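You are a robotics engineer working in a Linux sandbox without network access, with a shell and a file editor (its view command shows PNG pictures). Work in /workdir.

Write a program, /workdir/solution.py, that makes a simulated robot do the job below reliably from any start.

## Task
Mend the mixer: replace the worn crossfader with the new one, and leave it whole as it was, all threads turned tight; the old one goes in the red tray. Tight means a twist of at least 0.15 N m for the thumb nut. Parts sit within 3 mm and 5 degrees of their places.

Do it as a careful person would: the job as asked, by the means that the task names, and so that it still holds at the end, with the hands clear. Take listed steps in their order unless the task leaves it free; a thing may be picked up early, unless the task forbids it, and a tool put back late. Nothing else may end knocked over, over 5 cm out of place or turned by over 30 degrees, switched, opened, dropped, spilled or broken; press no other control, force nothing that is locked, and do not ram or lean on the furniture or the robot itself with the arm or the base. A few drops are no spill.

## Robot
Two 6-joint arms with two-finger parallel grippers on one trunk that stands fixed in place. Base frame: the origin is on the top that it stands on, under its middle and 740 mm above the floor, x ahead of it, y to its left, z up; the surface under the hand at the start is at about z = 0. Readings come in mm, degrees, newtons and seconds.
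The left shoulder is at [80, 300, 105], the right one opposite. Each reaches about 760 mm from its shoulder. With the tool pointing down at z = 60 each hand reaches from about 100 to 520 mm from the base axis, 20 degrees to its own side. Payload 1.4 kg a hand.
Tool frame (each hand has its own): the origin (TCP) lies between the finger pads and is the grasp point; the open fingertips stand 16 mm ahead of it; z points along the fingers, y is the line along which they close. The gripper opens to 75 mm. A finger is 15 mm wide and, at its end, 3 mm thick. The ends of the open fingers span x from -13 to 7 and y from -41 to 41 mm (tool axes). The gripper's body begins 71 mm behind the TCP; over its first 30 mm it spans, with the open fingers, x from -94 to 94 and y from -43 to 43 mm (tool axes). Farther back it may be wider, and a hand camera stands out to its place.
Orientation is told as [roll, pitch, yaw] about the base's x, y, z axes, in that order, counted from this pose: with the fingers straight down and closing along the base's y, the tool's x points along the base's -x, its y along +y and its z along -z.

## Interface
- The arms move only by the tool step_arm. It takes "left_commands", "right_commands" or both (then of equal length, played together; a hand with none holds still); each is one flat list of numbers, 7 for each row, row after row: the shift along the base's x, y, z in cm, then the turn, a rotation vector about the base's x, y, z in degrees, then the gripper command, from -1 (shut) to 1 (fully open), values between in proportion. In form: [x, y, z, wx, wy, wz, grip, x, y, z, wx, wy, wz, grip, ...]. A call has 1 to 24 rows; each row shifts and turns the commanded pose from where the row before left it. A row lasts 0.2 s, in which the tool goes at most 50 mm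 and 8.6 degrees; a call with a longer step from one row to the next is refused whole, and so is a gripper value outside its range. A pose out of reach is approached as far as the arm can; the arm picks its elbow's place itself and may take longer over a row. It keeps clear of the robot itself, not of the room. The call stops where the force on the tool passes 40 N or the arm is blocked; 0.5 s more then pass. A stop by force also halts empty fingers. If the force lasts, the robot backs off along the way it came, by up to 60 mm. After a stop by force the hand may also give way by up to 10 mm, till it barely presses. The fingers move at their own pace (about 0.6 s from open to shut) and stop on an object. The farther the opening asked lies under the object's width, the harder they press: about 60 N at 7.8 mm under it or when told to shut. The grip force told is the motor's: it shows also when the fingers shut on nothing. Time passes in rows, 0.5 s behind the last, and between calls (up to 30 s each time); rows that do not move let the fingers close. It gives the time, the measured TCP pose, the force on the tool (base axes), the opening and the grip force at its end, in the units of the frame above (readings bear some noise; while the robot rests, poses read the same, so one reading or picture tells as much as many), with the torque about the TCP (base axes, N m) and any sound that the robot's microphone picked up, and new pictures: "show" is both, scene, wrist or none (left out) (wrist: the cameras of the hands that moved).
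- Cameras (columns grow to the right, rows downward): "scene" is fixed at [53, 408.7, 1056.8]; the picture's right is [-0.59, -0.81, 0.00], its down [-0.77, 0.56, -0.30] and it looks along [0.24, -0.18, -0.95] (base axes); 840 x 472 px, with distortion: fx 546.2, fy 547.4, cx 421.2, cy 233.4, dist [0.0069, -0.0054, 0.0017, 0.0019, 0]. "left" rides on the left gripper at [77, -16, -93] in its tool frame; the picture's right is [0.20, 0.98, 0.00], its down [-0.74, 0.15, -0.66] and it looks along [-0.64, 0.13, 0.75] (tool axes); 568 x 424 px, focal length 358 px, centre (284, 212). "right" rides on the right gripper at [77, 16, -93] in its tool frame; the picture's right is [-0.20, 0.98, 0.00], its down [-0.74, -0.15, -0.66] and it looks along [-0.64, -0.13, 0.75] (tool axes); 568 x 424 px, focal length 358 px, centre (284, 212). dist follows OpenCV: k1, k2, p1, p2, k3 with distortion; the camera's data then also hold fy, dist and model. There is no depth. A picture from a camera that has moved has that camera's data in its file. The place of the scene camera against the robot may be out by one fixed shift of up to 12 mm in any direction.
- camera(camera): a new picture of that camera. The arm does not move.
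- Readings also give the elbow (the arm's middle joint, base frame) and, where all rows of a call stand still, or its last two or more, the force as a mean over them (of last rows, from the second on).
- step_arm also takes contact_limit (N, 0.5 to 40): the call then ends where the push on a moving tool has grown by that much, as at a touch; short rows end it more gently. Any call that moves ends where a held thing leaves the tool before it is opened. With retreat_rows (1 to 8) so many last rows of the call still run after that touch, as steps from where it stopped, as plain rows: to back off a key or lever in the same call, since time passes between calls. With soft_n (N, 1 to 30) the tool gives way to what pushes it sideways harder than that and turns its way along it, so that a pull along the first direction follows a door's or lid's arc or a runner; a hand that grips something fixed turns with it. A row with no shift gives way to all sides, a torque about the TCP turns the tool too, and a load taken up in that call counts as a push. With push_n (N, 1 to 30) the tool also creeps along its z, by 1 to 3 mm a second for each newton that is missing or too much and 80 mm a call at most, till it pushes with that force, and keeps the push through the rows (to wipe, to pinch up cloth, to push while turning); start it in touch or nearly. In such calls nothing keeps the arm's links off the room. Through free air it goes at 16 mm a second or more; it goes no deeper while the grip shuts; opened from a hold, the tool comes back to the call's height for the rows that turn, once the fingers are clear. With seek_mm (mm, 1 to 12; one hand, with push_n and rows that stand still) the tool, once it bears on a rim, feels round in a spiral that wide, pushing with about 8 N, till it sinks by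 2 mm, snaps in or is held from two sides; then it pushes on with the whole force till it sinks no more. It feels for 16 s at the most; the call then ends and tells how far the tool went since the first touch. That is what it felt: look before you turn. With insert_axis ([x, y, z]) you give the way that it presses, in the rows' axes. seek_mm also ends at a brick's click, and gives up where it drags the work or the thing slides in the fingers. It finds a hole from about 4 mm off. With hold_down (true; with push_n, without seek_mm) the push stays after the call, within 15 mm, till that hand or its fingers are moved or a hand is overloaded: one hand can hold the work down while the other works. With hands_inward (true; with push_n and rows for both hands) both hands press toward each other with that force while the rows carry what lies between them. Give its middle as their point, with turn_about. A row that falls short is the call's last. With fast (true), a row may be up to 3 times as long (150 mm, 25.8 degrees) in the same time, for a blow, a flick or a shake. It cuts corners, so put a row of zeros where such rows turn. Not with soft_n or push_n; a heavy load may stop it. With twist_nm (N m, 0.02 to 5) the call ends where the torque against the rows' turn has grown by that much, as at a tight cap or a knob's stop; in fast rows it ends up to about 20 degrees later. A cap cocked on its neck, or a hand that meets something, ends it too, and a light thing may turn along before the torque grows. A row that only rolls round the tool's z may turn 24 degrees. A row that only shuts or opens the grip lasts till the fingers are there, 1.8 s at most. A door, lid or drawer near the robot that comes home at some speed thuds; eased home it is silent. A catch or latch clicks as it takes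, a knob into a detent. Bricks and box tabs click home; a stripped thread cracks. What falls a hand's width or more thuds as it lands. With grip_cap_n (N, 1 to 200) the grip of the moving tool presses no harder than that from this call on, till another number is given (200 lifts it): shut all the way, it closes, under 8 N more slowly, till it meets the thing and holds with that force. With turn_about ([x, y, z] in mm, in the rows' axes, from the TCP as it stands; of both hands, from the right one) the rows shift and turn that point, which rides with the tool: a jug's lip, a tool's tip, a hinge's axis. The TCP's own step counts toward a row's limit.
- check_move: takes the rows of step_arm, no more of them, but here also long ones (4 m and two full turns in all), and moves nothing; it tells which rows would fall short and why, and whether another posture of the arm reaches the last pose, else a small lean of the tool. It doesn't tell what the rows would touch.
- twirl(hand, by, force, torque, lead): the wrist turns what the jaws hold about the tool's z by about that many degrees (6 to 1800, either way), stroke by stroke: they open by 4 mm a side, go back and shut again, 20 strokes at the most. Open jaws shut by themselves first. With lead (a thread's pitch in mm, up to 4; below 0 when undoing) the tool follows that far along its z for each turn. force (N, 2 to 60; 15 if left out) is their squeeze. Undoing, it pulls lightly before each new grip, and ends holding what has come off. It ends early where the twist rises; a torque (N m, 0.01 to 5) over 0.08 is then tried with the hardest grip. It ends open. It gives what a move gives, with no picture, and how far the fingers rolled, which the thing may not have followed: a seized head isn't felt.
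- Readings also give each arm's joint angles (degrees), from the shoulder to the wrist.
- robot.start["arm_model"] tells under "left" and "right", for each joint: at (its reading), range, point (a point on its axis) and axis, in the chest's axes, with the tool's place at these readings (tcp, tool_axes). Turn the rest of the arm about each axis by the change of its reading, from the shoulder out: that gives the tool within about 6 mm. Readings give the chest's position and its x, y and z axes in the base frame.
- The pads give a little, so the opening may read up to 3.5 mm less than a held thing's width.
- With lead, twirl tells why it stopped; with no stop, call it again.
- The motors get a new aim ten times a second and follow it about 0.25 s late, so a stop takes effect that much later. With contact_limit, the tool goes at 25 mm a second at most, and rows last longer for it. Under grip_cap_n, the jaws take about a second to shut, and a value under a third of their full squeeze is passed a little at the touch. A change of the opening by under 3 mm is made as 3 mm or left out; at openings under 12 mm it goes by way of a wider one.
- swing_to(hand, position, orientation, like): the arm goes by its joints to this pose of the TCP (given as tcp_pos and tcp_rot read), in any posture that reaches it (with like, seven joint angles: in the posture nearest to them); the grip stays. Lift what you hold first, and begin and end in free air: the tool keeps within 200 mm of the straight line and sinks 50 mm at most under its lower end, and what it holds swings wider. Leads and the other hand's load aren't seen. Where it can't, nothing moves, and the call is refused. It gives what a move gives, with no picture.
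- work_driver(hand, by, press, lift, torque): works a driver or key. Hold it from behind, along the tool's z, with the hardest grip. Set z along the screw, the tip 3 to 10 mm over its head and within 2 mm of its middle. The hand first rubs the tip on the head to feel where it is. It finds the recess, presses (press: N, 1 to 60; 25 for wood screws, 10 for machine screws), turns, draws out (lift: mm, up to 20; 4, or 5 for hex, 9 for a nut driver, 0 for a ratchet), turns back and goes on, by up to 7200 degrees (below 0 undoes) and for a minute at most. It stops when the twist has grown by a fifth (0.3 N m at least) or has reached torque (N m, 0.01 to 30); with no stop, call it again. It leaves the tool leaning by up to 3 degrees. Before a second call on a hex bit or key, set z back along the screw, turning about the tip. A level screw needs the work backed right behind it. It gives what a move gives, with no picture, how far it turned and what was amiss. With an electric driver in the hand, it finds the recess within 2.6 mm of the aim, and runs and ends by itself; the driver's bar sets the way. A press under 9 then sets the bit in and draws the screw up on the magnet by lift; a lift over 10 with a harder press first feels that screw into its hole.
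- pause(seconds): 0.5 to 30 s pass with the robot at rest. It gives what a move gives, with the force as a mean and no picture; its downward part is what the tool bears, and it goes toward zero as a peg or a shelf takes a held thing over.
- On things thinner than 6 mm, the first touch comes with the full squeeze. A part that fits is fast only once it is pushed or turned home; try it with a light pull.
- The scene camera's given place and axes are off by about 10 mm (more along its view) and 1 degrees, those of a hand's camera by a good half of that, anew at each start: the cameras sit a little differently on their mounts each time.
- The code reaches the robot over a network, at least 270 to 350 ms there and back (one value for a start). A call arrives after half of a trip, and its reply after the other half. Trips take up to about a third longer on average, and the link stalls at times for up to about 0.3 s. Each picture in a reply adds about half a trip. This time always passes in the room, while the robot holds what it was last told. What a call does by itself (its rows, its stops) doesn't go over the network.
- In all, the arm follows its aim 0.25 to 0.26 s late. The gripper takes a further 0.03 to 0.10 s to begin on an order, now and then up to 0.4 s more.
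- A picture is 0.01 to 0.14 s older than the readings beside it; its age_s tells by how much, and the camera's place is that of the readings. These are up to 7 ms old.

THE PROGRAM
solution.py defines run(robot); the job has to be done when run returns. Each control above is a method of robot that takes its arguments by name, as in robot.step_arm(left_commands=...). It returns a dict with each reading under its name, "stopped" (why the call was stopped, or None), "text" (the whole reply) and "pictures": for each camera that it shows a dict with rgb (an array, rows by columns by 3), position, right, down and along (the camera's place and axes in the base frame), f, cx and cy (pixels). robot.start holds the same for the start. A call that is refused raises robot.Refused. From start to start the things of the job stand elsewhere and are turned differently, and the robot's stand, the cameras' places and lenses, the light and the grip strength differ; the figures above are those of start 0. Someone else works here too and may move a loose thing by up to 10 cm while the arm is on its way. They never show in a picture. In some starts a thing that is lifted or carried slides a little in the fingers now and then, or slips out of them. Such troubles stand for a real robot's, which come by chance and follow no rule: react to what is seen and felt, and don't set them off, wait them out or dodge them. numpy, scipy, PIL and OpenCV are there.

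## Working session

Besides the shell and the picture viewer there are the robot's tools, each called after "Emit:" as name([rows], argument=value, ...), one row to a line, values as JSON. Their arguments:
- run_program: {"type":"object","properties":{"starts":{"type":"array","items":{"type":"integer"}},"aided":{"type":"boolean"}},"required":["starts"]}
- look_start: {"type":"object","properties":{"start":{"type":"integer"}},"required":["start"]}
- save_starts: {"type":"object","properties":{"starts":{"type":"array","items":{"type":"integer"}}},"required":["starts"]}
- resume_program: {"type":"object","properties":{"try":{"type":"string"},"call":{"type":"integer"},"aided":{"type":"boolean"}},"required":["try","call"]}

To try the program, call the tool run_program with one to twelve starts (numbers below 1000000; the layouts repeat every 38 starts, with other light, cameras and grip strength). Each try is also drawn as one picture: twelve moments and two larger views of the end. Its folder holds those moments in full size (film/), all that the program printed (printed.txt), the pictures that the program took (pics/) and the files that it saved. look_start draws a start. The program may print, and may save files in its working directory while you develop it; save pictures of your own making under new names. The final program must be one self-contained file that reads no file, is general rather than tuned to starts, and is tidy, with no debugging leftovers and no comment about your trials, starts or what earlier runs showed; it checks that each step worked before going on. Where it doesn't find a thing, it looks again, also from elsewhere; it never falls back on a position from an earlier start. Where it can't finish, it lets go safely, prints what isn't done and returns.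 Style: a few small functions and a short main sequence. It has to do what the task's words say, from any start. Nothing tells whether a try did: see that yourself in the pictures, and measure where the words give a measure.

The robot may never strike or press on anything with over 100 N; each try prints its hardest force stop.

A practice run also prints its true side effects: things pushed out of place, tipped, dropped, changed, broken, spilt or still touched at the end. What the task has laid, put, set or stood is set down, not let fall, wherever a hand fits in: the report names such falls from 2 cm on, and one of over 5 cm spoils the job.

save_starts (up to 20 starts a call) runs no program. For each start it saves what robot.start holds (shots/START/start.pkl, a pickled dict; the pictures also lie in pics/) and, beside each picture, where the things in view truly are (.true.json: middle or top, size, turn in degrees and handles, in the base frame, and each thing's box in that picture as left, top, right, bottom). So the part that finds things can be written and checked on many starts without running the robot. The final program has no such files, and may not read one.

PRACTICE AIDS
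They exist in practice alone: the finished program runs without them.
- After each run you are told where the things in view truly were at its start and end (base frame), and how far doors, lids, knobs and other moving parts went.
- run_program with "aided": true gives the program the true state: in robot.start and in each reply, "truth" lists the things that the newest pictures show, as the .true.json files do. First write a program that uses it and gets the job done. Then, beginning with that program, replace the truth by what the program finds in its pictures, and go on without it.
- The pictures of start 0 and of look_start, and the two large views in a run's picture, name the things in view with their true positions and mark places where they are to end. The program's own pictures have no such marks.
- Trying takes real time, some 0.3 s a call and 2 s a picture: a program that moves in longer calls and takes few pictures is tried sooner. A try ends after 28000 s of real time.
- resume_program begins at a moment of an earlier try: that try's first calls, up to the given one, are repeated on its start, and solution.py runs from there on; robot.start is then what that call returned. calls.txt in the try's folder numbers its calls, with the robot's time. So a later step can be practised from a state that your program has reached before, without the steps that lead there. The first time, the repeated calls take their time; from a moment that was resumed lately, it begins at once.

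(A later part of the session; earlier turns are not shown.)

```bash
cd /workdir && ls && wc -l src/*.py && cat build.sh
```

```text
build.sh
dev
log.txt
pics
runs
shots
solution.py
src
start0
tmp
   72 src/10_geometry.py
  131 src/20_shapes.py
  226 src/30_vision.py
  147 src/40_arm.py
  155 src/50_things.py
   65 src/55_bench.py
  314 src/60_hand.py
  201 src/70_job.py
   88 src/80_main.py
 1399 total
cd /workdir; cat src/*.py > solution.py; for t in "$@"; do cat dev/$t.py >> solution.py; done
```

```bash
cd /workdir && cat src/00*.py src/10_geometry.py src/20_shapes.py
```

```text
"""Replace the crossfader of a scratch mixer with one arm, guided by its hand camera.

Lengths are in mm and angles in degrees. Poses are 4 x 4 matrices in the frame of the arm's
readings. These are only good locally, so every part is measured again right where it is handled.
"""
from collections import Counter, namedtuple
from functools import cached_property, reduce

import cv2
import numpy as np
from scipy.linalg import expm, logm
from scipy.spatial.transform import Rotation

inv = np.linalg.inv
norm = np.linalg.norm


class Trouble(Exception):
    """A step did not work out."""


# ---------------------------------------------------------------- poses

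def pose(x=0.0, y=0.0, z=0.0, roll=0.0, pitch=0.0, yaw=0.0):
    matrix = np.eye(4)
    matrix[:3, :3] = Rotation.from_euler("xyz", [roll, pitch, yaw], degrees=True).as_matrix()
    matrix[:3, 3] = x, y, z
    return matrix


def to_pose(twist):
    """The pose for a shift and a rotation vector."""
    matrix = np.eye(4)
    matrix[:3, :3] = cv2.Rodrigues(np.radians(twist[3:]))[0]
    matrix[:3, 3] = twist[:3]
    return matrix


def to_twist(matrix):
    return np.r_[matrix[:3, 3], Rotation.from_matrix(matrix[:3, :3]).as_rotvec(degrees=True)]


def step_between(a, b):
    """Shift and turn, in the base's axes, that lead from one pose to another."""
    return np.r_[b[:3, 3] - a[:3, 3], to_twist(b @ inv(a))[3:]]


def stepped(a, step):
    b = to_pose(np.r_[0, 0, 0, step[3:]]) @ a
    b[:3, 3] = a[:3, 3] + step[:3]
    return b


def steps_along(path):
    return [step_between(a, b) for a, b in zip(path, path[1:])]


def apply(matrix, points):
    """Points moved by a pose, or by each of a stack of poses."""
    shift = matrix[..., None, :3, 3] if matrix.ndim > 2 else matrix[:3, 3]
    return np.asarray(points, float) @ np.swapaxes(matrix[..., :3, :3], -1, -2) + shift


def heading(matrix):
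    return np.degrees(np.arctan2(matrix[1, 0], matrix[0, 0]))


def angle_between(a, b):
    return np.degrees(np.arccos(np.clip(a @ b, -1, 1)))


DOWN = pose(pitch=180)


# ---------------------------------------------------------------- what the things look like

MAT, BOARD, RED, BLUE, BEIGE = (90, 135, 100), (30, 100, 55), (205, 45, 40), (60, 110, 205), (195, 185, 170)
BLACK, FINGER, PANEL, CASE, SLOT = (30, 30, 32), (40, 40, 40), (48, 48, 55), (50, 55, 60), (65, 63, 60)
DECK, SILVER, WHITE = (140, 140, 150), (190, 190, 198), (225, 225, 225)


class Shape:
    """Flat coloured faces, and thin dark lines printed on them."""

    def __init__(self, faces=(), lines=()):
        self.faces, self.lines = list(faces), list(lines)

    def __add__(self, other):
        return Shape(self.faces + other.faces, self.lines + other.lines)

    def at(self, place):
        faces = [(apply(place, corners), place[:3, :3] @ normal, colour) for corners, normal, colour in self.faces]
        return Shape(faces, [apply(place, line) for line in self.lines])

    def shaded(self, place, light=0.6):
        """The shape as it looks in light from above."""
        return Shape([(corners, normal, colour if place[2, :3] @ normal > 0.6 else tuple(light * np.array(colour)))
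                      for corners, normal, colour in self.faces], self.lines)

    def outline(self, eye):
        """The edges that part two colours as seen from this point, and which of them are lines."""
        edges = Counter()
        for corners, normal, colour in self.faces:
            if normal @ (eye - corners[0]) > 0:
                keys = list(map(tuple, corners.round(4).tolist()))
                edges.update((min(a, b), max(a, b), colour) for a, b in zip(keys, keys[1:] + keys[:1]))
        ends = list(dict.fromkeys(key[:2] for key, count in edges.items() if count == 1))
        return np.array(ends + self.lines), np.arange(len(ends) + len(self.lines)) >= len(ends)


def face(corners, colour):
    """A face whose corners run anticlockwise as seen from outside."""
    corners = np.array(corners, float)
    normal = np.cross(corners, np.roll(corners, -1, 0)).sum(0)
    return Shape([(corners, normal / norm(normal), colour)])


def oblong(x, y, z, length, width):
    return np.array([(x + i * length / 2, y + j * width / 2, z) for i, j in ((-1, -1), (1, -1), (1, 1), (-1, 1))])


def circle(x, y, z, diameter, corners=20):
    angles = np.arange(corners) * 2 * np.pi / corners
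    return np.c_[np.cos(angles), np.sin(angles), 0 * angles] * diameter / 2 + (x, y, z)


def walls(rings, colour):
    return total(face([low[k - 1], low[k], high[k], high[k - 1]], colour)
                 for low, high in zip(rings, rings[1:]) for k in range(len(low)))


def solid(rings, colour, top=None):
    """A body lofted through rings of corners, from the lowest up."""
    return walls(rings, colour) + face(rings[0][::-1], colour) + face(rings[-1], top or colour)


def block(x, y, low, high, length, width, colour, top=None):
    return solid([oblong(x, y, z, length, width) for z in (low, high)], colour, top)


def peg(x, y, low, high, diameter, colour, top=None, corners=20):
    return solid([circle(x, y, z, diameter, corners) for z in (low, high)], colour, top)


def total(shapes):
    return sum(shapes, Shape())


def fingers(gap):
    """The fingers and the front of the gripper's body, in the tool's frame."""
    sections = ((-66, -78.4, 3.9, 25.2), (-52.4, -66.5, 3.2, 25.2), (-10.4, -29.7, 1.1, 7.5), (16, -6.5, -0.2, 2.75))
    shape = Shape()
    for side in (1, -1):
        rings = [np.array([(back, inner, z), (6.8, inner, z), (6.8, outer, z), (back, outer, z)])
                 for z, back, inner, outer in sections]
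        shape += solid([((ring + (0, gap / 2, 0)) * (1, side, 1))[::side] for ring in rings], FINGER)
    return shape


def case_shape():
    """The bare mixer: x runs across it, y to its rear."""
    rim, well, floor = oblong(0, -75, 58, 220, 150), oblong(0, -107, 58, 124, 72), oblong(0, -107, 33.3, 124, 72)
    shape = walls([oblong(0, -75, 5, 220, 150), rim], CASE) + walls([rim, well], DECK) + walls([well, floor], CASE)
    shape += face(floor, BOARD) + block(0, 75, 5, 59.7, 220.4, 150, CASE, PANEL)
    for side in (-1, 1):
        shape += face(oblong(side * 36, -38, 58.05, 3, 52), SLOT) + block(side * 44.25, -107, 34.5, 47, 3, 27.6, WHITE)
        shape += total(block(side * 38.05, y, 34.5, 47, 9.4, 3, WHITE) for y in (-119.3, -94.7))
        for k, colour in enumerate([SILVER] * 3 + [RED]):
            knob = [circle(side * 52.1, 35.5 + 31 * k, z, diameter, 12) for z, diameter in ((61, 15), (75.4, 10.8))]
            shape += solid(knob, PANEL, colour)
        for k, colour in enumerate([(30, 90, 40)] * 5 + [(110, 90, 20)] * 2 + [(110, 25, 25)] * 2):
            shape += face(oblong(side * 6.5, 30 + 10 * k, 59.8, 6.6, 5.9), colour)
    return shape


def plate_shape():
    shape = block(0, 0, 0, 3, 218, 147, SILVER) + face(oblong(0, -32, 3.05, 58, 5), SLOT)
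    marks = np.arange(-4, 5) * 6.25
    shape += Shape(lines=[np.array([(x, -38, 3.05), (x, -48.5, 3.05)]) for x in marks])
    for side in (-1, 1):
        shape += block(side * 94.3, 27.6, 3, 19.9, 10.8, 63.7, BLACK)
        shape += face(oblong(side * 36, 36.8, 3.05, 5.1, 56), SLOT) + face(oblong(side * 85, -47, 3.05, 8, 8), SLOT)
        shape += Shape(lines=[np.array([(side * 36 + k * x, 36.85 + y, 3.05) for x in (5.5, 16.5)])
                              for y in marks for k in (-1, 1)])
    return shape


def nut_shape():
    return peg(0, 0, 0.35, 4.7, 14, BLACK, corners=16) + peg(0, 0, 4.7, 15.65, 23, BLACK, corners=24)


def fader_shape(colour):
    body = block(0, 0, 0, 2, 83.6, 19.6, BOARD) + block(0, 0, 2, 21.7, 83.6, 19.6, colour)
    return body + face(oblong(0, 0, 21.75, 54, 3), SLOT) + block(0, 0, 21.7, 38, 7.8, 2, SILVER)


def tray_shape():
    rim = circle(0, 0, 25, 20, 12) @ pose(yaw=-15)[:3, :3]
    rim[:, :2] += np.sign(rim[:, :2]) * (65, 45)
    return solid([rim * (0.93, 0.9, 0), rim], RED)


PALM = block(-30, 0, -100, -66, 96, 110, FINGER)cat: 'src/00*.py': No such file or directory
```

```bash
cd /workdir && cat src/30_vision.py
```

```text
# ---------------------------------------------------------------- fitting shapes to pictures

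TINTS = (RED, BLUE, MAT, SILVER, BLACK)


class View:
    """A picture with the pose of its camera and the parts of the robot that show in it."""

    def __init__(self, picture, camera=None, hand=()):
        self.rgb, self.hand = picture["rgb"].astype(np.float32), list(hand)
        self.lens = np.array([picture["f"], picture.get("fy", picture["f"])])
        self.centre = np.array([picture["cx"], picture["cy"]]) - 0.5
        self.matrix = np.r_[np.c_[np.diag(self.lens), self.centre], [(0, 0, 1)]]
        if picture.get("dist") is not None:
            self.rgb = cv2.undistort(self.rgb, self.matrix, np.asarray(picture["dist"], float))
        self.size = np.array(self.rgb.shape[1::-1])
        self.smooth = cv2.GaussianBlur(self.rgb, (0, 0), 0.7)
        self.camera = camera_pose(picture) if camera is None else camera

    def project(self, points):
        """Pixels of points that are given in the camera's frame."""
        return points[..., :2] / np.maximum(points[..., 2:], 1) * self.lens + self.centre

    def pixels(self, points):
        return self.project(apply(inv(self.camera), points))

    def inside(self, pixels, margin=0):
        return ((pixels >= margin) & (pixels <= self.size - 1 - margin)).all(-1)

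    def overhead(self, image, corner, cell, count):
        """An image of this view, laid onto a square grid that starts at a pose."""
        plane = (inv(self.camera) @ corner)[:3, [0, 1, 3]] * (cell, cell, 1)
        return cv2.warpPerspective(image, self.matrix @ plane, (count, count), flags=cv2.WARP_INVERSE_MAP)

    @cached_property
    def tints(self):
        """For each of the tints, where the picture may show it. The mat sets the white balance."""
        soft = cv2.GaussianBlur(self.rgb, (0, 0), 1.2) + 4
        r, g, b = np.moveaxis(soft, -1, 0)
        green = (g > 1.15 * r) & (g > 1.08 * b) & (g > 50)
        masks = tints_of(soft * MAT / np.median(soft[green], 0) if green.mean() > 0.03 else soft)
        masks[TINTS.index(BLUE)] |= (b > 200) & (b > r + 25) & (b > g + 5)
        return masks

    def votes(self, tint, others):
        """1 where the picture has this tint, -1 where it has not, 0 where a known thing is in the way."""
        hidden = cv2.dilate((render(self, self.hand + others)[2] >= 0).astype(np.uint8), np.ones((5, 5)))
        return np.where(self.tints[TINTS.index(tint)], 1, -1).astype(np.float32) * (1 - hidden)


def tints_of(rgb):
    r, g, b = np.moveaxis(rgb, -1, 0)
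    red, blue = r > 1.5 * np.maximum(g, b), (b > 1.3 * g) & (b > 1.7 * r) & (b > 70)
    green = (g > 1.25 * r) & (g > 1.13 * b) & (g < 2.4 * r) & (g > 35)
    grey = ~(red | blue | green)
    return np.array([red, blue, green, grey & (g > 95), grey & (g < 120)])


def camera_pose(picture):
    matrix = np.eye(4)
    axes = np.column_stack([picture["right"], picture["down"], picture["along"]])
    matrix[:3, :3] = Rotation.from_matrix(axes).as_matrix()
    matrix[:3, 3] = picture["position"]
    return matrix


def sample(image, pixels):
    grid = pixels.reshape(len(pixels), -1, 2).astype(np.float32)
    values = cv2.remap(image, grid, None, cv2.INTER_LINEAR, borderMode=cv2.BORDER_REPLICATE)
    return values.reshape(pixels.shape[:-1] + image.shape[2:])


def clip_near(corners, near=15):
    """The part of a polygon that lies in front of the camera."""
    if corners[:, 2].min() >= near:
        return corners
    kept = []
    for a, b in zip(corners, np.roll(corners, -1, 0)):
        if a[2] >= near:
            kept.append(a)
        if (a[2] >= near) != (b[2] >= near):
            kept.append(a + (b - a) * (near - a[2]) / (b[2] - a[2]))
    return np.array(kept)


def render(view, things):
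    """Flat colours, inverse depth and the index of the thing seen, for (shape, pose) pairs."""
    width, height = view.size
    colours = np.full((height, width, 3), MAT, np.float32)
    nearness = np.zeros((height, width), np.float32)
    owner = np.full((height, width), -1, np.int8)
    us, vs = ((np.arange(n, dtype=np.float32) - c) / f for n, c, f in zip(view.size, view.centre, view.lens))
    for index, (shape, place) in enumerate(things):
        local = inv(view.camera) @ place
        for corners, normal, colour in shape.faces:
            corners, normal = apply(local, corners), local[:3, :3] @ normal
            distance = normal @ corners[0]
            if distance > -0.1 or corners[:, 2].max() < 16:
                continue
            outline = view.project(clip_near(corners))
            u0, v0 = np.clip(outline.min(0), 0, view.size).astype(int)
            u1, v1 = np.clip(outline.max(0) + 2, 0, view.size).astype(int)
            if u0 >= u1 or v0 >= v1:
                continue
            mask = np.zeros((v1 - v0, u1 - u0), np.uint8)
            cv2.fillPoly(mask, [((outline - (u0, v0)) * 16).round().astype(np.int32)], 1, shift=4)
            a, b, c = normal / distance
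            near = np.minimum(a * us[u0:u1] + b * vs[v0:v1, None] + c, 1 / max(corners[:, 2].min(), 15))
            box = np.s_[v0:v1, u0:u1]
            won = (mask > 0) & (near > nearness[box])
            colours[box][won], nearness[box][won], owner[box][won] = colour, near[won], index
    return colours, nearness, owner


class Edges:
    """Points on those edges of a shape that should show in a view, with the contrast across them."""

    def __init__(self, view, shape, place, others, faint):
        local, shape = inv(view.camera) @ place, shape.shaded(place)
        self.ends, thin = shape.outline(inv(local)[:3, 3])
        spans = norm(np.diff(view.project(apply(local, self.ends)), axis=1)[:, 0], axis=1)
        counts = np.clip((spans / 5).round(), 1, 70).astype(int)
        which = np.repeat(np.arange(len(counts)), counts)
        share = np.concatenate([(np.arange(n) + 0.5) / n for n in counts])[:, None]
        self.ends, self.thin, self.share = self.ends[which], thin[which], share
        self.points = self.ends[:, 0] * (1 - share) + self.ends[:, 1] * share
        self.contrast = np.zeros_like(self.points)
        seen, pixels, normals = self.projected(view, local)
        colours, nearness, owner = render(view, [(shape, place), *others])
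        sides = pixels[:, None] + normals[:, None] * np.array([-2.2, 0, 2.2])[:, None]
        u, v = np.clip(sides.round(), 0, view.size - 1).astype(int).T
        depth = 1 / np.maximum(nearness[v, u], 1e-5)
        self.contrast = np.where(self.thin[:, None], colours[v[1], u[1]], colours[v[2], u[2]] - colours[v[0], u[0]])
        covered = (owner[v, u] > 0) & (depth < seen[:, 2] - 2)
        strong = norm(self.contrast, axis=1) > np.where(self.thin, 150, faint)
        keep = (seen[:, 2] > 20) & view.inside(pixels, 3) & (depth[1] > seen[:, 2] * 0.98 - 1)
        keep &= ~covered.any(0) & (owner[v, u] == 0).any(0) & strong
        for name in ("ends", "thin", "share", "points", "contrast"):
            setattr(self, name, getattr(self, name)[keep])
        self.contrast /= norm(self.contrast, axis=1, keepdims=True)

    def projected(self, view, local):
        """The points in the camera's frame, their pixels and the edges' normals in the picture."""
        seen = apply(local, self.points)
        pixels = view.project(seen)
        along = view.project(seen + 0.01 * (self.ends[:, 1] - self.ends[:, 0]) @ local[:3, :3].T) - pixels
        along /= norm(along, axis=1, keepdims=True) + 1e-12
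        return seen, pixels, along[:, ::-1] * (-1, 1)

    def match(self, view, pixels, normals, reach):
        """How far across each edge the picture shows it, and how clearly (0 to 1)."""
        offsets = np.arange(-reach - 2, reach + 2.1, 0.5)
        across = pixels[:, None] + normals[:, None] * offsets[:, None]
        along = normals[:, None, ::-1] * (1.5, -1.5)
        colour = sum(sample(view.smooth, across + k * along) for k in (-1, 0, 1)) / 3
        profile = np.einsum("nkc,nc->nk", colour, self.contrast)
        rise = profile[:, 6:-2] - profile[:, 2:-6]
        dip = (profile[:, 8:] + profile[:, :-8] - 2 * profile[:, 4:-4]) * 0.7
        response = np.where(self.thin[:, None], dip, rise)
        offsets = offsets[4:-4]
        middle = response[:, 1:-1]
        peaks = (middle >= response[:, :-2]) & (middle > response[:, 2:]) & (middle > 0)
        best = (peaks * np.abs(middle) * np.exp(-0.5 * (offsets[1:-1] / reach) ** 2)).argmax(1)
        rows = np.arange(len(best))
        left, top, right = (response[rows, best + k] for k in (0, 1, 2))
        found = offsets[best + 1] + np.clip(0.25 * (right - left) / (2 * top - left - right + 1e-6), -0.5, 0.5)
        return found, peaks[rows, best] * top ** 2 / (top ** 2 + 12 ** 2)

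    def best_shifts(self, view, local, reach, count):
        """The shifts in the picture at which the edges fit best, with their scores."""
        _, pixels, normals = self.projected(view, local)
        chosen = np.flatnonzero(~self.thin)
        chosen = chosen[::len(chosen) // 250 + 1]
        steps = np.arange(-reach, reach + 1, 2.0)
        shifts = np.stack(np.meshgrid(steps, steps), -1).reshape(-1, 2)
        spots, across = pixels[chosen, None] + shifts, normals[chosen, None] * 2.5
        soft = cv2.GaussianBlur(view.rgb, (0, 0), 1.6)
        rise = np.einsum("nkc,nc->nk", sample(soft, spots + across) - sample(soft, spots - across), self.contrast[chosen])
        score = (rise / (np.abs(rise) + 25) * view.inside(spots)).mean(0).reshape(len(steps), -1)
        peaks = np.flatnonzero(score >= cv2.dilate(score, np.ones((5, 5))))
        return [(score.flat[k], shifts[k]) for k in peaks[np.argsort(-score.flat[peaks])[:count]]]


def refine(view, edges, place, guess, spread, reaches):
    """Least squares on the edges, held toward a guess; gives the pose and the share that fits."""
    for reach in reaches:
        local = inv(view.camera) @ place
        seen, pixels, normals = edges.projected(view, local)
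        offsets, clarity = edges.match(view, pixels, normals, reach)
        clarity = clarity * view.inside(pixels, 2)
        pull = normals * view.lens / seen[:, 2:]
        pull = np.c_[pull, -(pull * seen[:, :2]).sum(1) / seen[:, 2]] @ local[:3, :3]
        jacobian = np.c_[pull, np.radians(np.cross(edges.points, pull))]
        drift, step = to_twist(inv(guess) @ place), np.zeros(6)
        prior = 1 / np.square(spread)
        for scale in (reach / 2, reach / 3, reach / 4, reach / 4):
            weight = 0.5 * clarity / (1 + ((offsets - jacobian @ step) / scale) ** 2) ** 2
            weighted = jacobian.T * weight
            step = np.linalg.solve(weighted @ jacobian + np.diag(prior), weighted @ offsets - prior * drift)
        place = place @ to_pose(step)
    return place, np.mean(clarity * np.exp(-0.5 * ((offsets - jacobian @ step) / 0.9) ** 2))


def fit(view, shape, guess, spread, others=(), search=0, faint=30):
    """The pose of a shape near a guess, and how well it fits (0 to 1).

    spread tells the guess's doubt along and about the shape's axes; search, in pixels, lets the
    shape be sought that far from where the guess shows it; edges of less contrast than faint are left out.
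    """
    edges = Edges(view, shape, guess, others, faint)
    if (~edges.thin).sum() < 8:
        return guess, 0.0
    local = inv(view.camera) @ guess
    middle = apply(local, edges.points).mean(0)
    shifts = [shift for _, shift in edges.best_shifts(view, local, search, 3)] if search else []
    trials = []
    for shift in [np.zeros(2), *shifts]:
        moved = pose(*(view.camera[:3, :3] @ np.r_[shift * middle[2] / view.lens, 0])) @ guess
        trials.append(refine(view, edges, moved, guess, spread, (8, 8, 6, 6, 4, 4, 3) if search else (5, 4, 3)))
    place = max(trials, key=lambda trial: trial[1])[0]
    edges = Edges(view, shape, place, others, faint)
    if len(edges.points) < 8:
        return guess, 0.0
    return refine(view, edges, place, guess, spread, (4, 3, 2.5, 2.5))
```

```bash
cd /workdir && cat src/40_arm.py src/50_things.py
```

```text
# ---------------------------------------------------------------- the arms

SHOULDER, UPPER_ARM, FOREARM, WRIST_LINK, HAND = (20, 0, 105), 264, 252.2, 75, (44, 0, 164)
SHAKE = np.array([-0.5, 0.5, -0.5, 1, -1, -1])
STILL = np.zeros(6)


class Arm:
    """An arm's reach, readings and moves. A posture lists its joints' angles from the base out."""

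    def __init__(self, robot, side):
        self.robot, self.side, self.reply, self.opening, self.sounds = robot, side, robot.start, 75, ""
        foot = np.add(robot.start["arm_model"][side]["point"][0], robot.start["chest position"])
        self.base = pose(*foot[:2])
        self.inward = -np.sign(foot[1])
        swing = sorted((173 * self.inward, -148 * self.inward))
        self.limits = np.array([swing, (-88, 118), (10, 161), (-74, 101.5), (-88, 88), (-118, 118)]).T
        self.mount = inv(self.tool) @ camera_pose(robot.start["pictures"][side])
        self.aim, self.droop, self.hitch = self.tool, STILL, None

    def read(self, name):
        return self.reply[f"{self.side}_{name}"]

    @property
    def tool(self):
        return pose(*self.read("tcp_pos"), *self.read("tcp_rot")) @ DOWN

    def tool_at(self, posture):
        swing, shoulder, elbow, wrist, sway, roll = posture
        return (self.base @ pose(yaw=swing) @ pose(*SHOULDER, pitch=shoulder) @ pose(z=UPPER_ARM, pitch=elbow)
                @ pose(z=FOREARM, pitch=wrist) @ pose(z=WRIST_LINK, roll=sway) @ pose(yaw=roll) @ pose(*HAND))

    def posture(self, tools):
        wrists = inv(self.base) @ np.asarray(tools) @ inv(pose(*HAND))
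        x, y, z = np.moveaxis(wrists[..., :3, 3], -1, 0)
        swing = np.arctan2(y, x)
        cos, sin = np.cos(swing)[..., None], np.sin(swing)[..., None]
        outward = cos * wrists[..., 0, :3] + sin * wrists[..., 1, :3]
        across = cos * wrists[..., 1, :3] - sin * wrists[..., 0, :3]
        pitch = np.arctan2(outward[..., 2], wrists[..., 2, 2]) % (2 * np.pi)
        far = np.hypot(x, y) - SHOULDER[0] - WRIST_LINK * np.sin(pitch)
        high = z - SHOULDER[2] - WRIST_LINK * np.cos(pitch)
        elbow = np.arccos(np.clip((far ** 2 + high ** 2 - UPPER_ARM ** 2 - FOREARM ** 2) / (2 * UPPER_ARM * FOREARM), -1, 1))
        shoulder = np.arctan2(far, high) - np.arctan2(FOREARM * np.sin(elbow), UPPER_ARM + FOREARM * np.cos(elbow))
        sway, roll = np.arcsin(np.clip(-across[..., 2], -1, 1)), np.arctan2(across[..., 0], across[..., 1])
        return np.degrees(np.stack([swing, shoulder, elbow, pitch - shoulder - elbow, sway, roll], -1))

    def slack(self, tools):
        """How many degrees the joints have to spare at these poses; below 0 they are out of reach."""
        posture = self.posture(tools)
        return np.minimum(posture - self.limits[0], self.limits[1] - posture).min(-1)

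    def commands(self, steps):
        rows = [np.r_[step[:3] / 10, step[3:], self.opening / 37.5 - 1] for step in steps]
        return {f"{self.side}_commands": np.ravel(rows).tolist()}

    def reaches(self, path, onward=()):
        """Whether the robot's own body lets the arm follow a path and go on through a few more poses."""
        picks = np.unique(np.linspace(0, len(path) - 1, 24 - len(onward)).round().astype(int))
        steps = steps_along([self.tool, *np.array(path)[picks], *onward])
        try:
            return "body" not in self.robot.check_move(**self.commands(steps))["text"]
        except self.robot.Refused:
            return True

    def play(self, steps, look=False, **options):
        """Runs steps of shift and turn; tells whether they ran to their end."""
        for first in range(0, len(steps), 24):
            part, show = steps[first:first + 24], "wrist" if look and first + 24 >= len(steps) else "none"
            self.reply = self.robot.step_arm(**self.commands(part), show=show, **options)
            self.sounds += str(self.reply.get("heard"))
            self.hitch = self.reply["stopped"] or ("out of reach" in self.reply["text"] and "a pose is out of reach")
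            self.aim = self.tool if self.hitch else reduce(stepped, part, self.aim)
            if self.hitch:
                return False
        return True

    def run(self, steps, look=False, **options):
        if not self.play(steps, look, **options):
            raise Trouble(self.hitch)

    def relax(self, lower=0):
        """Takes the aim back to where the tool is, or a little lower, so that it hardly presses."""
        self.play(split(step_between(self.aim, pose(z=-lower) @ stepped(self.tool, self.droop)), 8))

    def follow(self, path, look=False, settle=False, pace=35):
        """Moves through poses; settle ends with a fading shake, which takes the joints' friction out."""
        steps = [row for step in steps_along([self.tool, *path]) for row in split(step, pace)]
        if settle:
            shake = step_between(path[-1], self.tool_at(self.posture(path[-1]) + SHAKE))
            steps += [shake * change for change in np.diff(np.r_[0, np.linspace(1, 0, 9) * (-1) ** np.arange(9)])]
        self.run(steps + [STILL] * look, look)
        if settle:
            self.droop = step_between(self.tool, self.aim)

    def rise(self, height, pace=6):
        """Moves the aim up or down; tells how far the tool followed."""
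        before = self.tool[2, 3]
        self.run(split(np.r_[0, 0, height, 0, 0, 0], pace))
        return self.tool[2, 3] - before

    def set_opening(self, opening, **options):
        self.opening = min(opening, 75)
        self.play([STILL], **options)

    def swept(self, start, goal):
        """The poses on the way from one pose to another when all joints turn evenly."""
        first, last = self.posture([start, goal])
        count = int(np.abs(last - first).max() / 5) + 2
        return [self.tool_at(posture) for posture in np.linspace(first, last, count)[1:]]

    def bearing(self, point):
        x, y, _ = apply(inv(self.base), point)
        return np.degrees(np.arctan2(y, x)), np.hypot(x, y)

    def lookout(self, swing, radius=120):
        """A high pose near the arm's foot, with the camera looking outward."""
        return self.base @ pose(yaw=np.clip(swing, *self.limits[:, 0] * 0.95)) @ pose(radius, 0, 150) @ DOWN

    def scan(self, swings):
        """The views from lookouts at these swings toward the other arm."""
        views = []
        for swing in swings:
            self.follow(self.swept(self.tool, self.lookout(swing * self.inward)), look=True)
            views.append(self.view())
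        return views

    def view(self):
        if self.side not in self.reply["pictures"]:
            self.play([STILL], look=True)
        hand = fingers(self.read("finger_gap")) + PALM
        return View(self.reply["pictures"][self.side], self.tool @ self.mount, [(hand, self.tool)])

    def calibrate(self, views):
        """Corrects the camera's mount by the open fingers, which stand out in the mean of these views."""
        mean = View({**self.robot.start["pictures"][self.side], "rgb": np.mean([v.rgb for v in views], 0)}, self.mount)
        trials = [fit(mean, fingers(75), pose(4 * k, 0, -5 * k), (5, 5, 5, 0.3, 0.3, 0.3), search=30) for k in (-1, 0, 1)]
        self.mount = inv(max(trials, key=lambda trial: trial[1])[0]) @ self.mount
        for view in views:
            view.camera = view.hand[0][1] @ self.mount


def split(step, pace):
    count = int(max(norm(step[:3]) / pace, norm(step[3:]) / 8)) + 1
    return [step / count] * count


# ---------------------------------------------------------------- the things of the job

Grip = namedtuple("Grip", "pose width lean")
UPRIGHT = pose()
LYING = pose(0, -11, 10, roll=-90)
HALF_TURNS, ANY_TURN = (0, 180), range(0, 360, 15)


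def grips(tips, yaws, width, leans=(0, 10, -10, 20, -20, 30, -30), frame=UPRIGHT, cants=(0,)):
    """Grips with the fingertips at a point, leaning about the line along which they close or canted across it."""
    return [Grip(frame @ pose(*tips, yaw=yaw) @ pose(roll=cant, pitch=lean) @ pose(z=16) @ DOWN, width, abs(lean) + 3 * abs(cant))
            for yaw in yaws for lean in leans for cant in cants]


class Thing:
    """Something on the bench. Its frame lies in the middle of its foot.

    turns are those that leave it looking the same, rests the ways it can lie; seat is its place in
    the mixer, and entry the height over the seat at which it still hangs free.
    """
    shape = body = tint = seat = place = None
    grips, turns, rests, entry, sag, raised, tips, least_score = (), HALF_TURNS, (UPRIGHT,), 0, 0, 0, 4, 0.6

    def __init__(self, name, size, **traits):
        self.name, self.size = name, np.array(size, float)
        vars(self).update(traits)

    def patch(self, rest):
        """The middle and the extent of what shows in the thing's tint when it rests that way."""
        return apply(rest, (0, 0, self.size[2] / 2)), np.abs(rest[:3, :3]) @ self.size

    @property
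    def points(self):
        xs, ys = (np.linspace(-length / 2, length / 2, int(length / 30) + 2) for length in self.size[:2])
        return np.array([(x, y, z) for x in xs for y in ys for z in (0, self.size[2])])

    def distance(self, points):
        return outside(points, self.place, self.size)


def outside(points, place, size):
    """How far points lie outside a box that stands at a place."""
    beyond = np.abs(apply(inv(place @ pose(z=size[2] / 2)), points)) - np.divide(size, 2)
    return norm(np.maximum(beyond, 0), axis=-1) + np.minimum(beyond.max(-1), 0)


def cap(name, colour, seat):
    ways = grips((0, 0, 5), (0, 180), 13.5) + grips((0, 0, 5), (90, 270), 23.4)
    body, stripe = block(0, 0, 0.3, 17.8, 23.4, 13.4, colour), face(oblong(0, 0, 18.1, 21.5, 2.5), WHITE)
    return Thing(name, (24, 14, 18), shape=body + stripe, body=body, tint=colour, grips=ways, seat=seat, entry=13, tips=1)


def nut(name, seat):
    ways = grips((0, 0, 6), ANY_TURN, 23.4)
    return Thing(name, (24, 24, 16), shape=nut_shape(), tint=BLACK, grips=ways, seat=seat, entry=19, turns=ANY_TURN)


def crossfader(name, colour, tint):
    """Its grips: upright across its width, lying across its height, and lying by its lever."""
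    ways = grips((0, 0, 9), HALF_TURNS, 19.1) + grips((0, 19.5, 7.5), [90], 7.8, [37], inv(LYING))
    for x, yaw in ((17, 0), (-17, 180)):
        ways += grips((x, 0, 5), [yaw], 21.4, frame=inv(LYING)) + grips((x, 0, 10), [yaw], 21.4, (0, 15, -15), inv(LYING), (18, -18))
    return Thing(name, (84, 20, 22), shape=fader_shape(colour), tint=tint, grips=ways, seat=pose(0, -107, 35),
                 entry=16, rests=(UPRIGHT, LYING))


def red_tray():
    return Thing("red tray", (150, 110, 25), shape=tray_shape(), tint=RED)


class Mixer(Thing):
    """The case with the parts that sit on it."""

    def __init__(self):
        super().__init__("mixer", (220, 300, 81), tint=SILVER, turns=[0], least_score=0.25, case=case_shape())
        ribs = grips((-94.3, 9, 6), (90, 270), 11.6) + grips((94.3, 9, 6), (90, 270), 11.6)
        self.plate = Thing("face plate", (218, 147, 20), shape=plate_shape(), tint=SILVER, grips=ribs, turns=[0],
                           seat=pose(0, -75, 58), entry=23, sag=10, least_score=0.25)
        self.caps = [cap("left cap", BLACK, pose(-36, -38, 63)), cap("right cap", BLACK, pose(36, -38, 63)),
                     cap("red cap", RED, pose(0, -107, 63, yaw=90))]
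        self.nuts = [nut("left nut", pose(-85, -122, 61)), nut("right nut", pose(85, -122, 61))]
        self.fader = crossfader("worn crossfader", BEIGE, SILVER)
        self.parts = [self.fader, self.plate, *self.nuts, *self.caps]

    @property
    def shape(self):
        hidden = self.parts[:1] if self.plate in self.parts else []
        return self.case + total(part.shape.at(pose(z=part.raised) @ part.seat) for part in self.parts if part not in hidden)

    def patch(self, rest):
        return self.plate.patch(self.plate.seat @ pose(z=-7))

    def distance(self, points):
        boxes = ((0, (220, 300, 61)), (-75, (200, 125, 81)), (82, (120, 110, 76)))
        return np.min([outside(points, self.place @ pose(y=y), size) for y, size in boxes], 0)


# ---------------------------------------------------------------- finding things

def merit(view, shape, place, others):
    """The share of a shape's pixels that have the right tint; less where only a few of them show."""
    colours, _, owner = render(view, [(shape.shaded(place, 0), place), *view.hand, *others])
    colours, seen = colours[owner == 0], view.tints[:, owner == 0]
    right = np.where(colours.any(1), (seen & tints_of(colours)).any(0), ~seen[TINTS.index(MAT)])
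    return right.sum() / (len(right) + 100) * min(len(right) / 3000, 1) ** 0.15


def sightings(view, thing, others, middle, radius):
    """The poses at which a patch of the thing's tint and size shows best, with their scores."""
    votes = view.votes(thing.tint, others)
    for rest in thing.rests:
        centre, extent = thing.patch(rest)
        cell = max(extent[:2].min() / 20, radius / 200)
        inner = (extent[:2] / cell / 2).round().astype(int) * 2 + 1
        outer = inner + 2 * (inner.min() // 4 + 1)
        peaks = []
        for yaw in range(0, 180, 6):
            corner = pose(*middle[:2], centre[2], yaw=yaw) @ pose(-radius, -radius)
            grid = view.overhead(votes, corner, cell, int(2 * radius / cell))
            inside, around = (cv2.boxFilter(grid, -1, box.tolist(), None, (-1, -1), False, cv2.BORDER_CONSTANT) for box in (inner, outer))
            scores = inside / inner.prod() - 0.5 * (around - inside) / (outer.prod() - inner.prod())
            for _ in range(3):
                _, score, _, spot = cv2.minMaxLoc(scores)
                peaks.append((score, corner @ pose(*np.multiply(spot, cell))))
                cv2.circle(scores, spot, int(inner.max()), -1, -1)
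        kept = []
        for score, place in sorted(peaks, key=lambda peak: -peak[0]):
            known = [norm((place - k)[:2, 3]) < 0.6 * extent.max() and abs(place[0, :2] @ k[0, :2]) > 0.7 for k in kept]
            if score > thing.least_score and len(kept) < 4 and not any(known):
                kept.append(place)
                flips = [0] if 180 in thing.turns and rest is UPRIGHT else HALF_TURNS
                yield from ((score, place @ pose(yaw=flip) @ pose(*-centre) @ rest) for flip in flips)


def doubt(place, across, up, tilt, turn):
    """A spread along and about a thing's own axes, whichever of them points up."""
    upright = np.abs(place[2, :3])
    return np.r_[across + (up - across) * upright, tilt + (turn - tilt) * upright]


def find(views, thing, others=(), middle=(250, 0), radius=600):
    """The pose at which a thing is most surely seen in these views, or None."""
    shape, others = thing.shape, list(others)
    found = [(score, place, view) for view in views for score, place in sightings(view, thing, others, middle, radius)]
    trials = [(0.3, None)]
    for _, place, view in sorted(found, key=lambda entry: -entry[0])[:40]:
        for search in (24, 8):
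            place, quality = fit(view, shape, place, doubt(place, 20, 7, 1.5, 7), view.hand + others, search)
            if quality < 0.25:
                break
        else:
            trials.append((quality * merit(view, shape, place, others), place))
    return max(trials, key=lambda trial: trial[0])[1]
```

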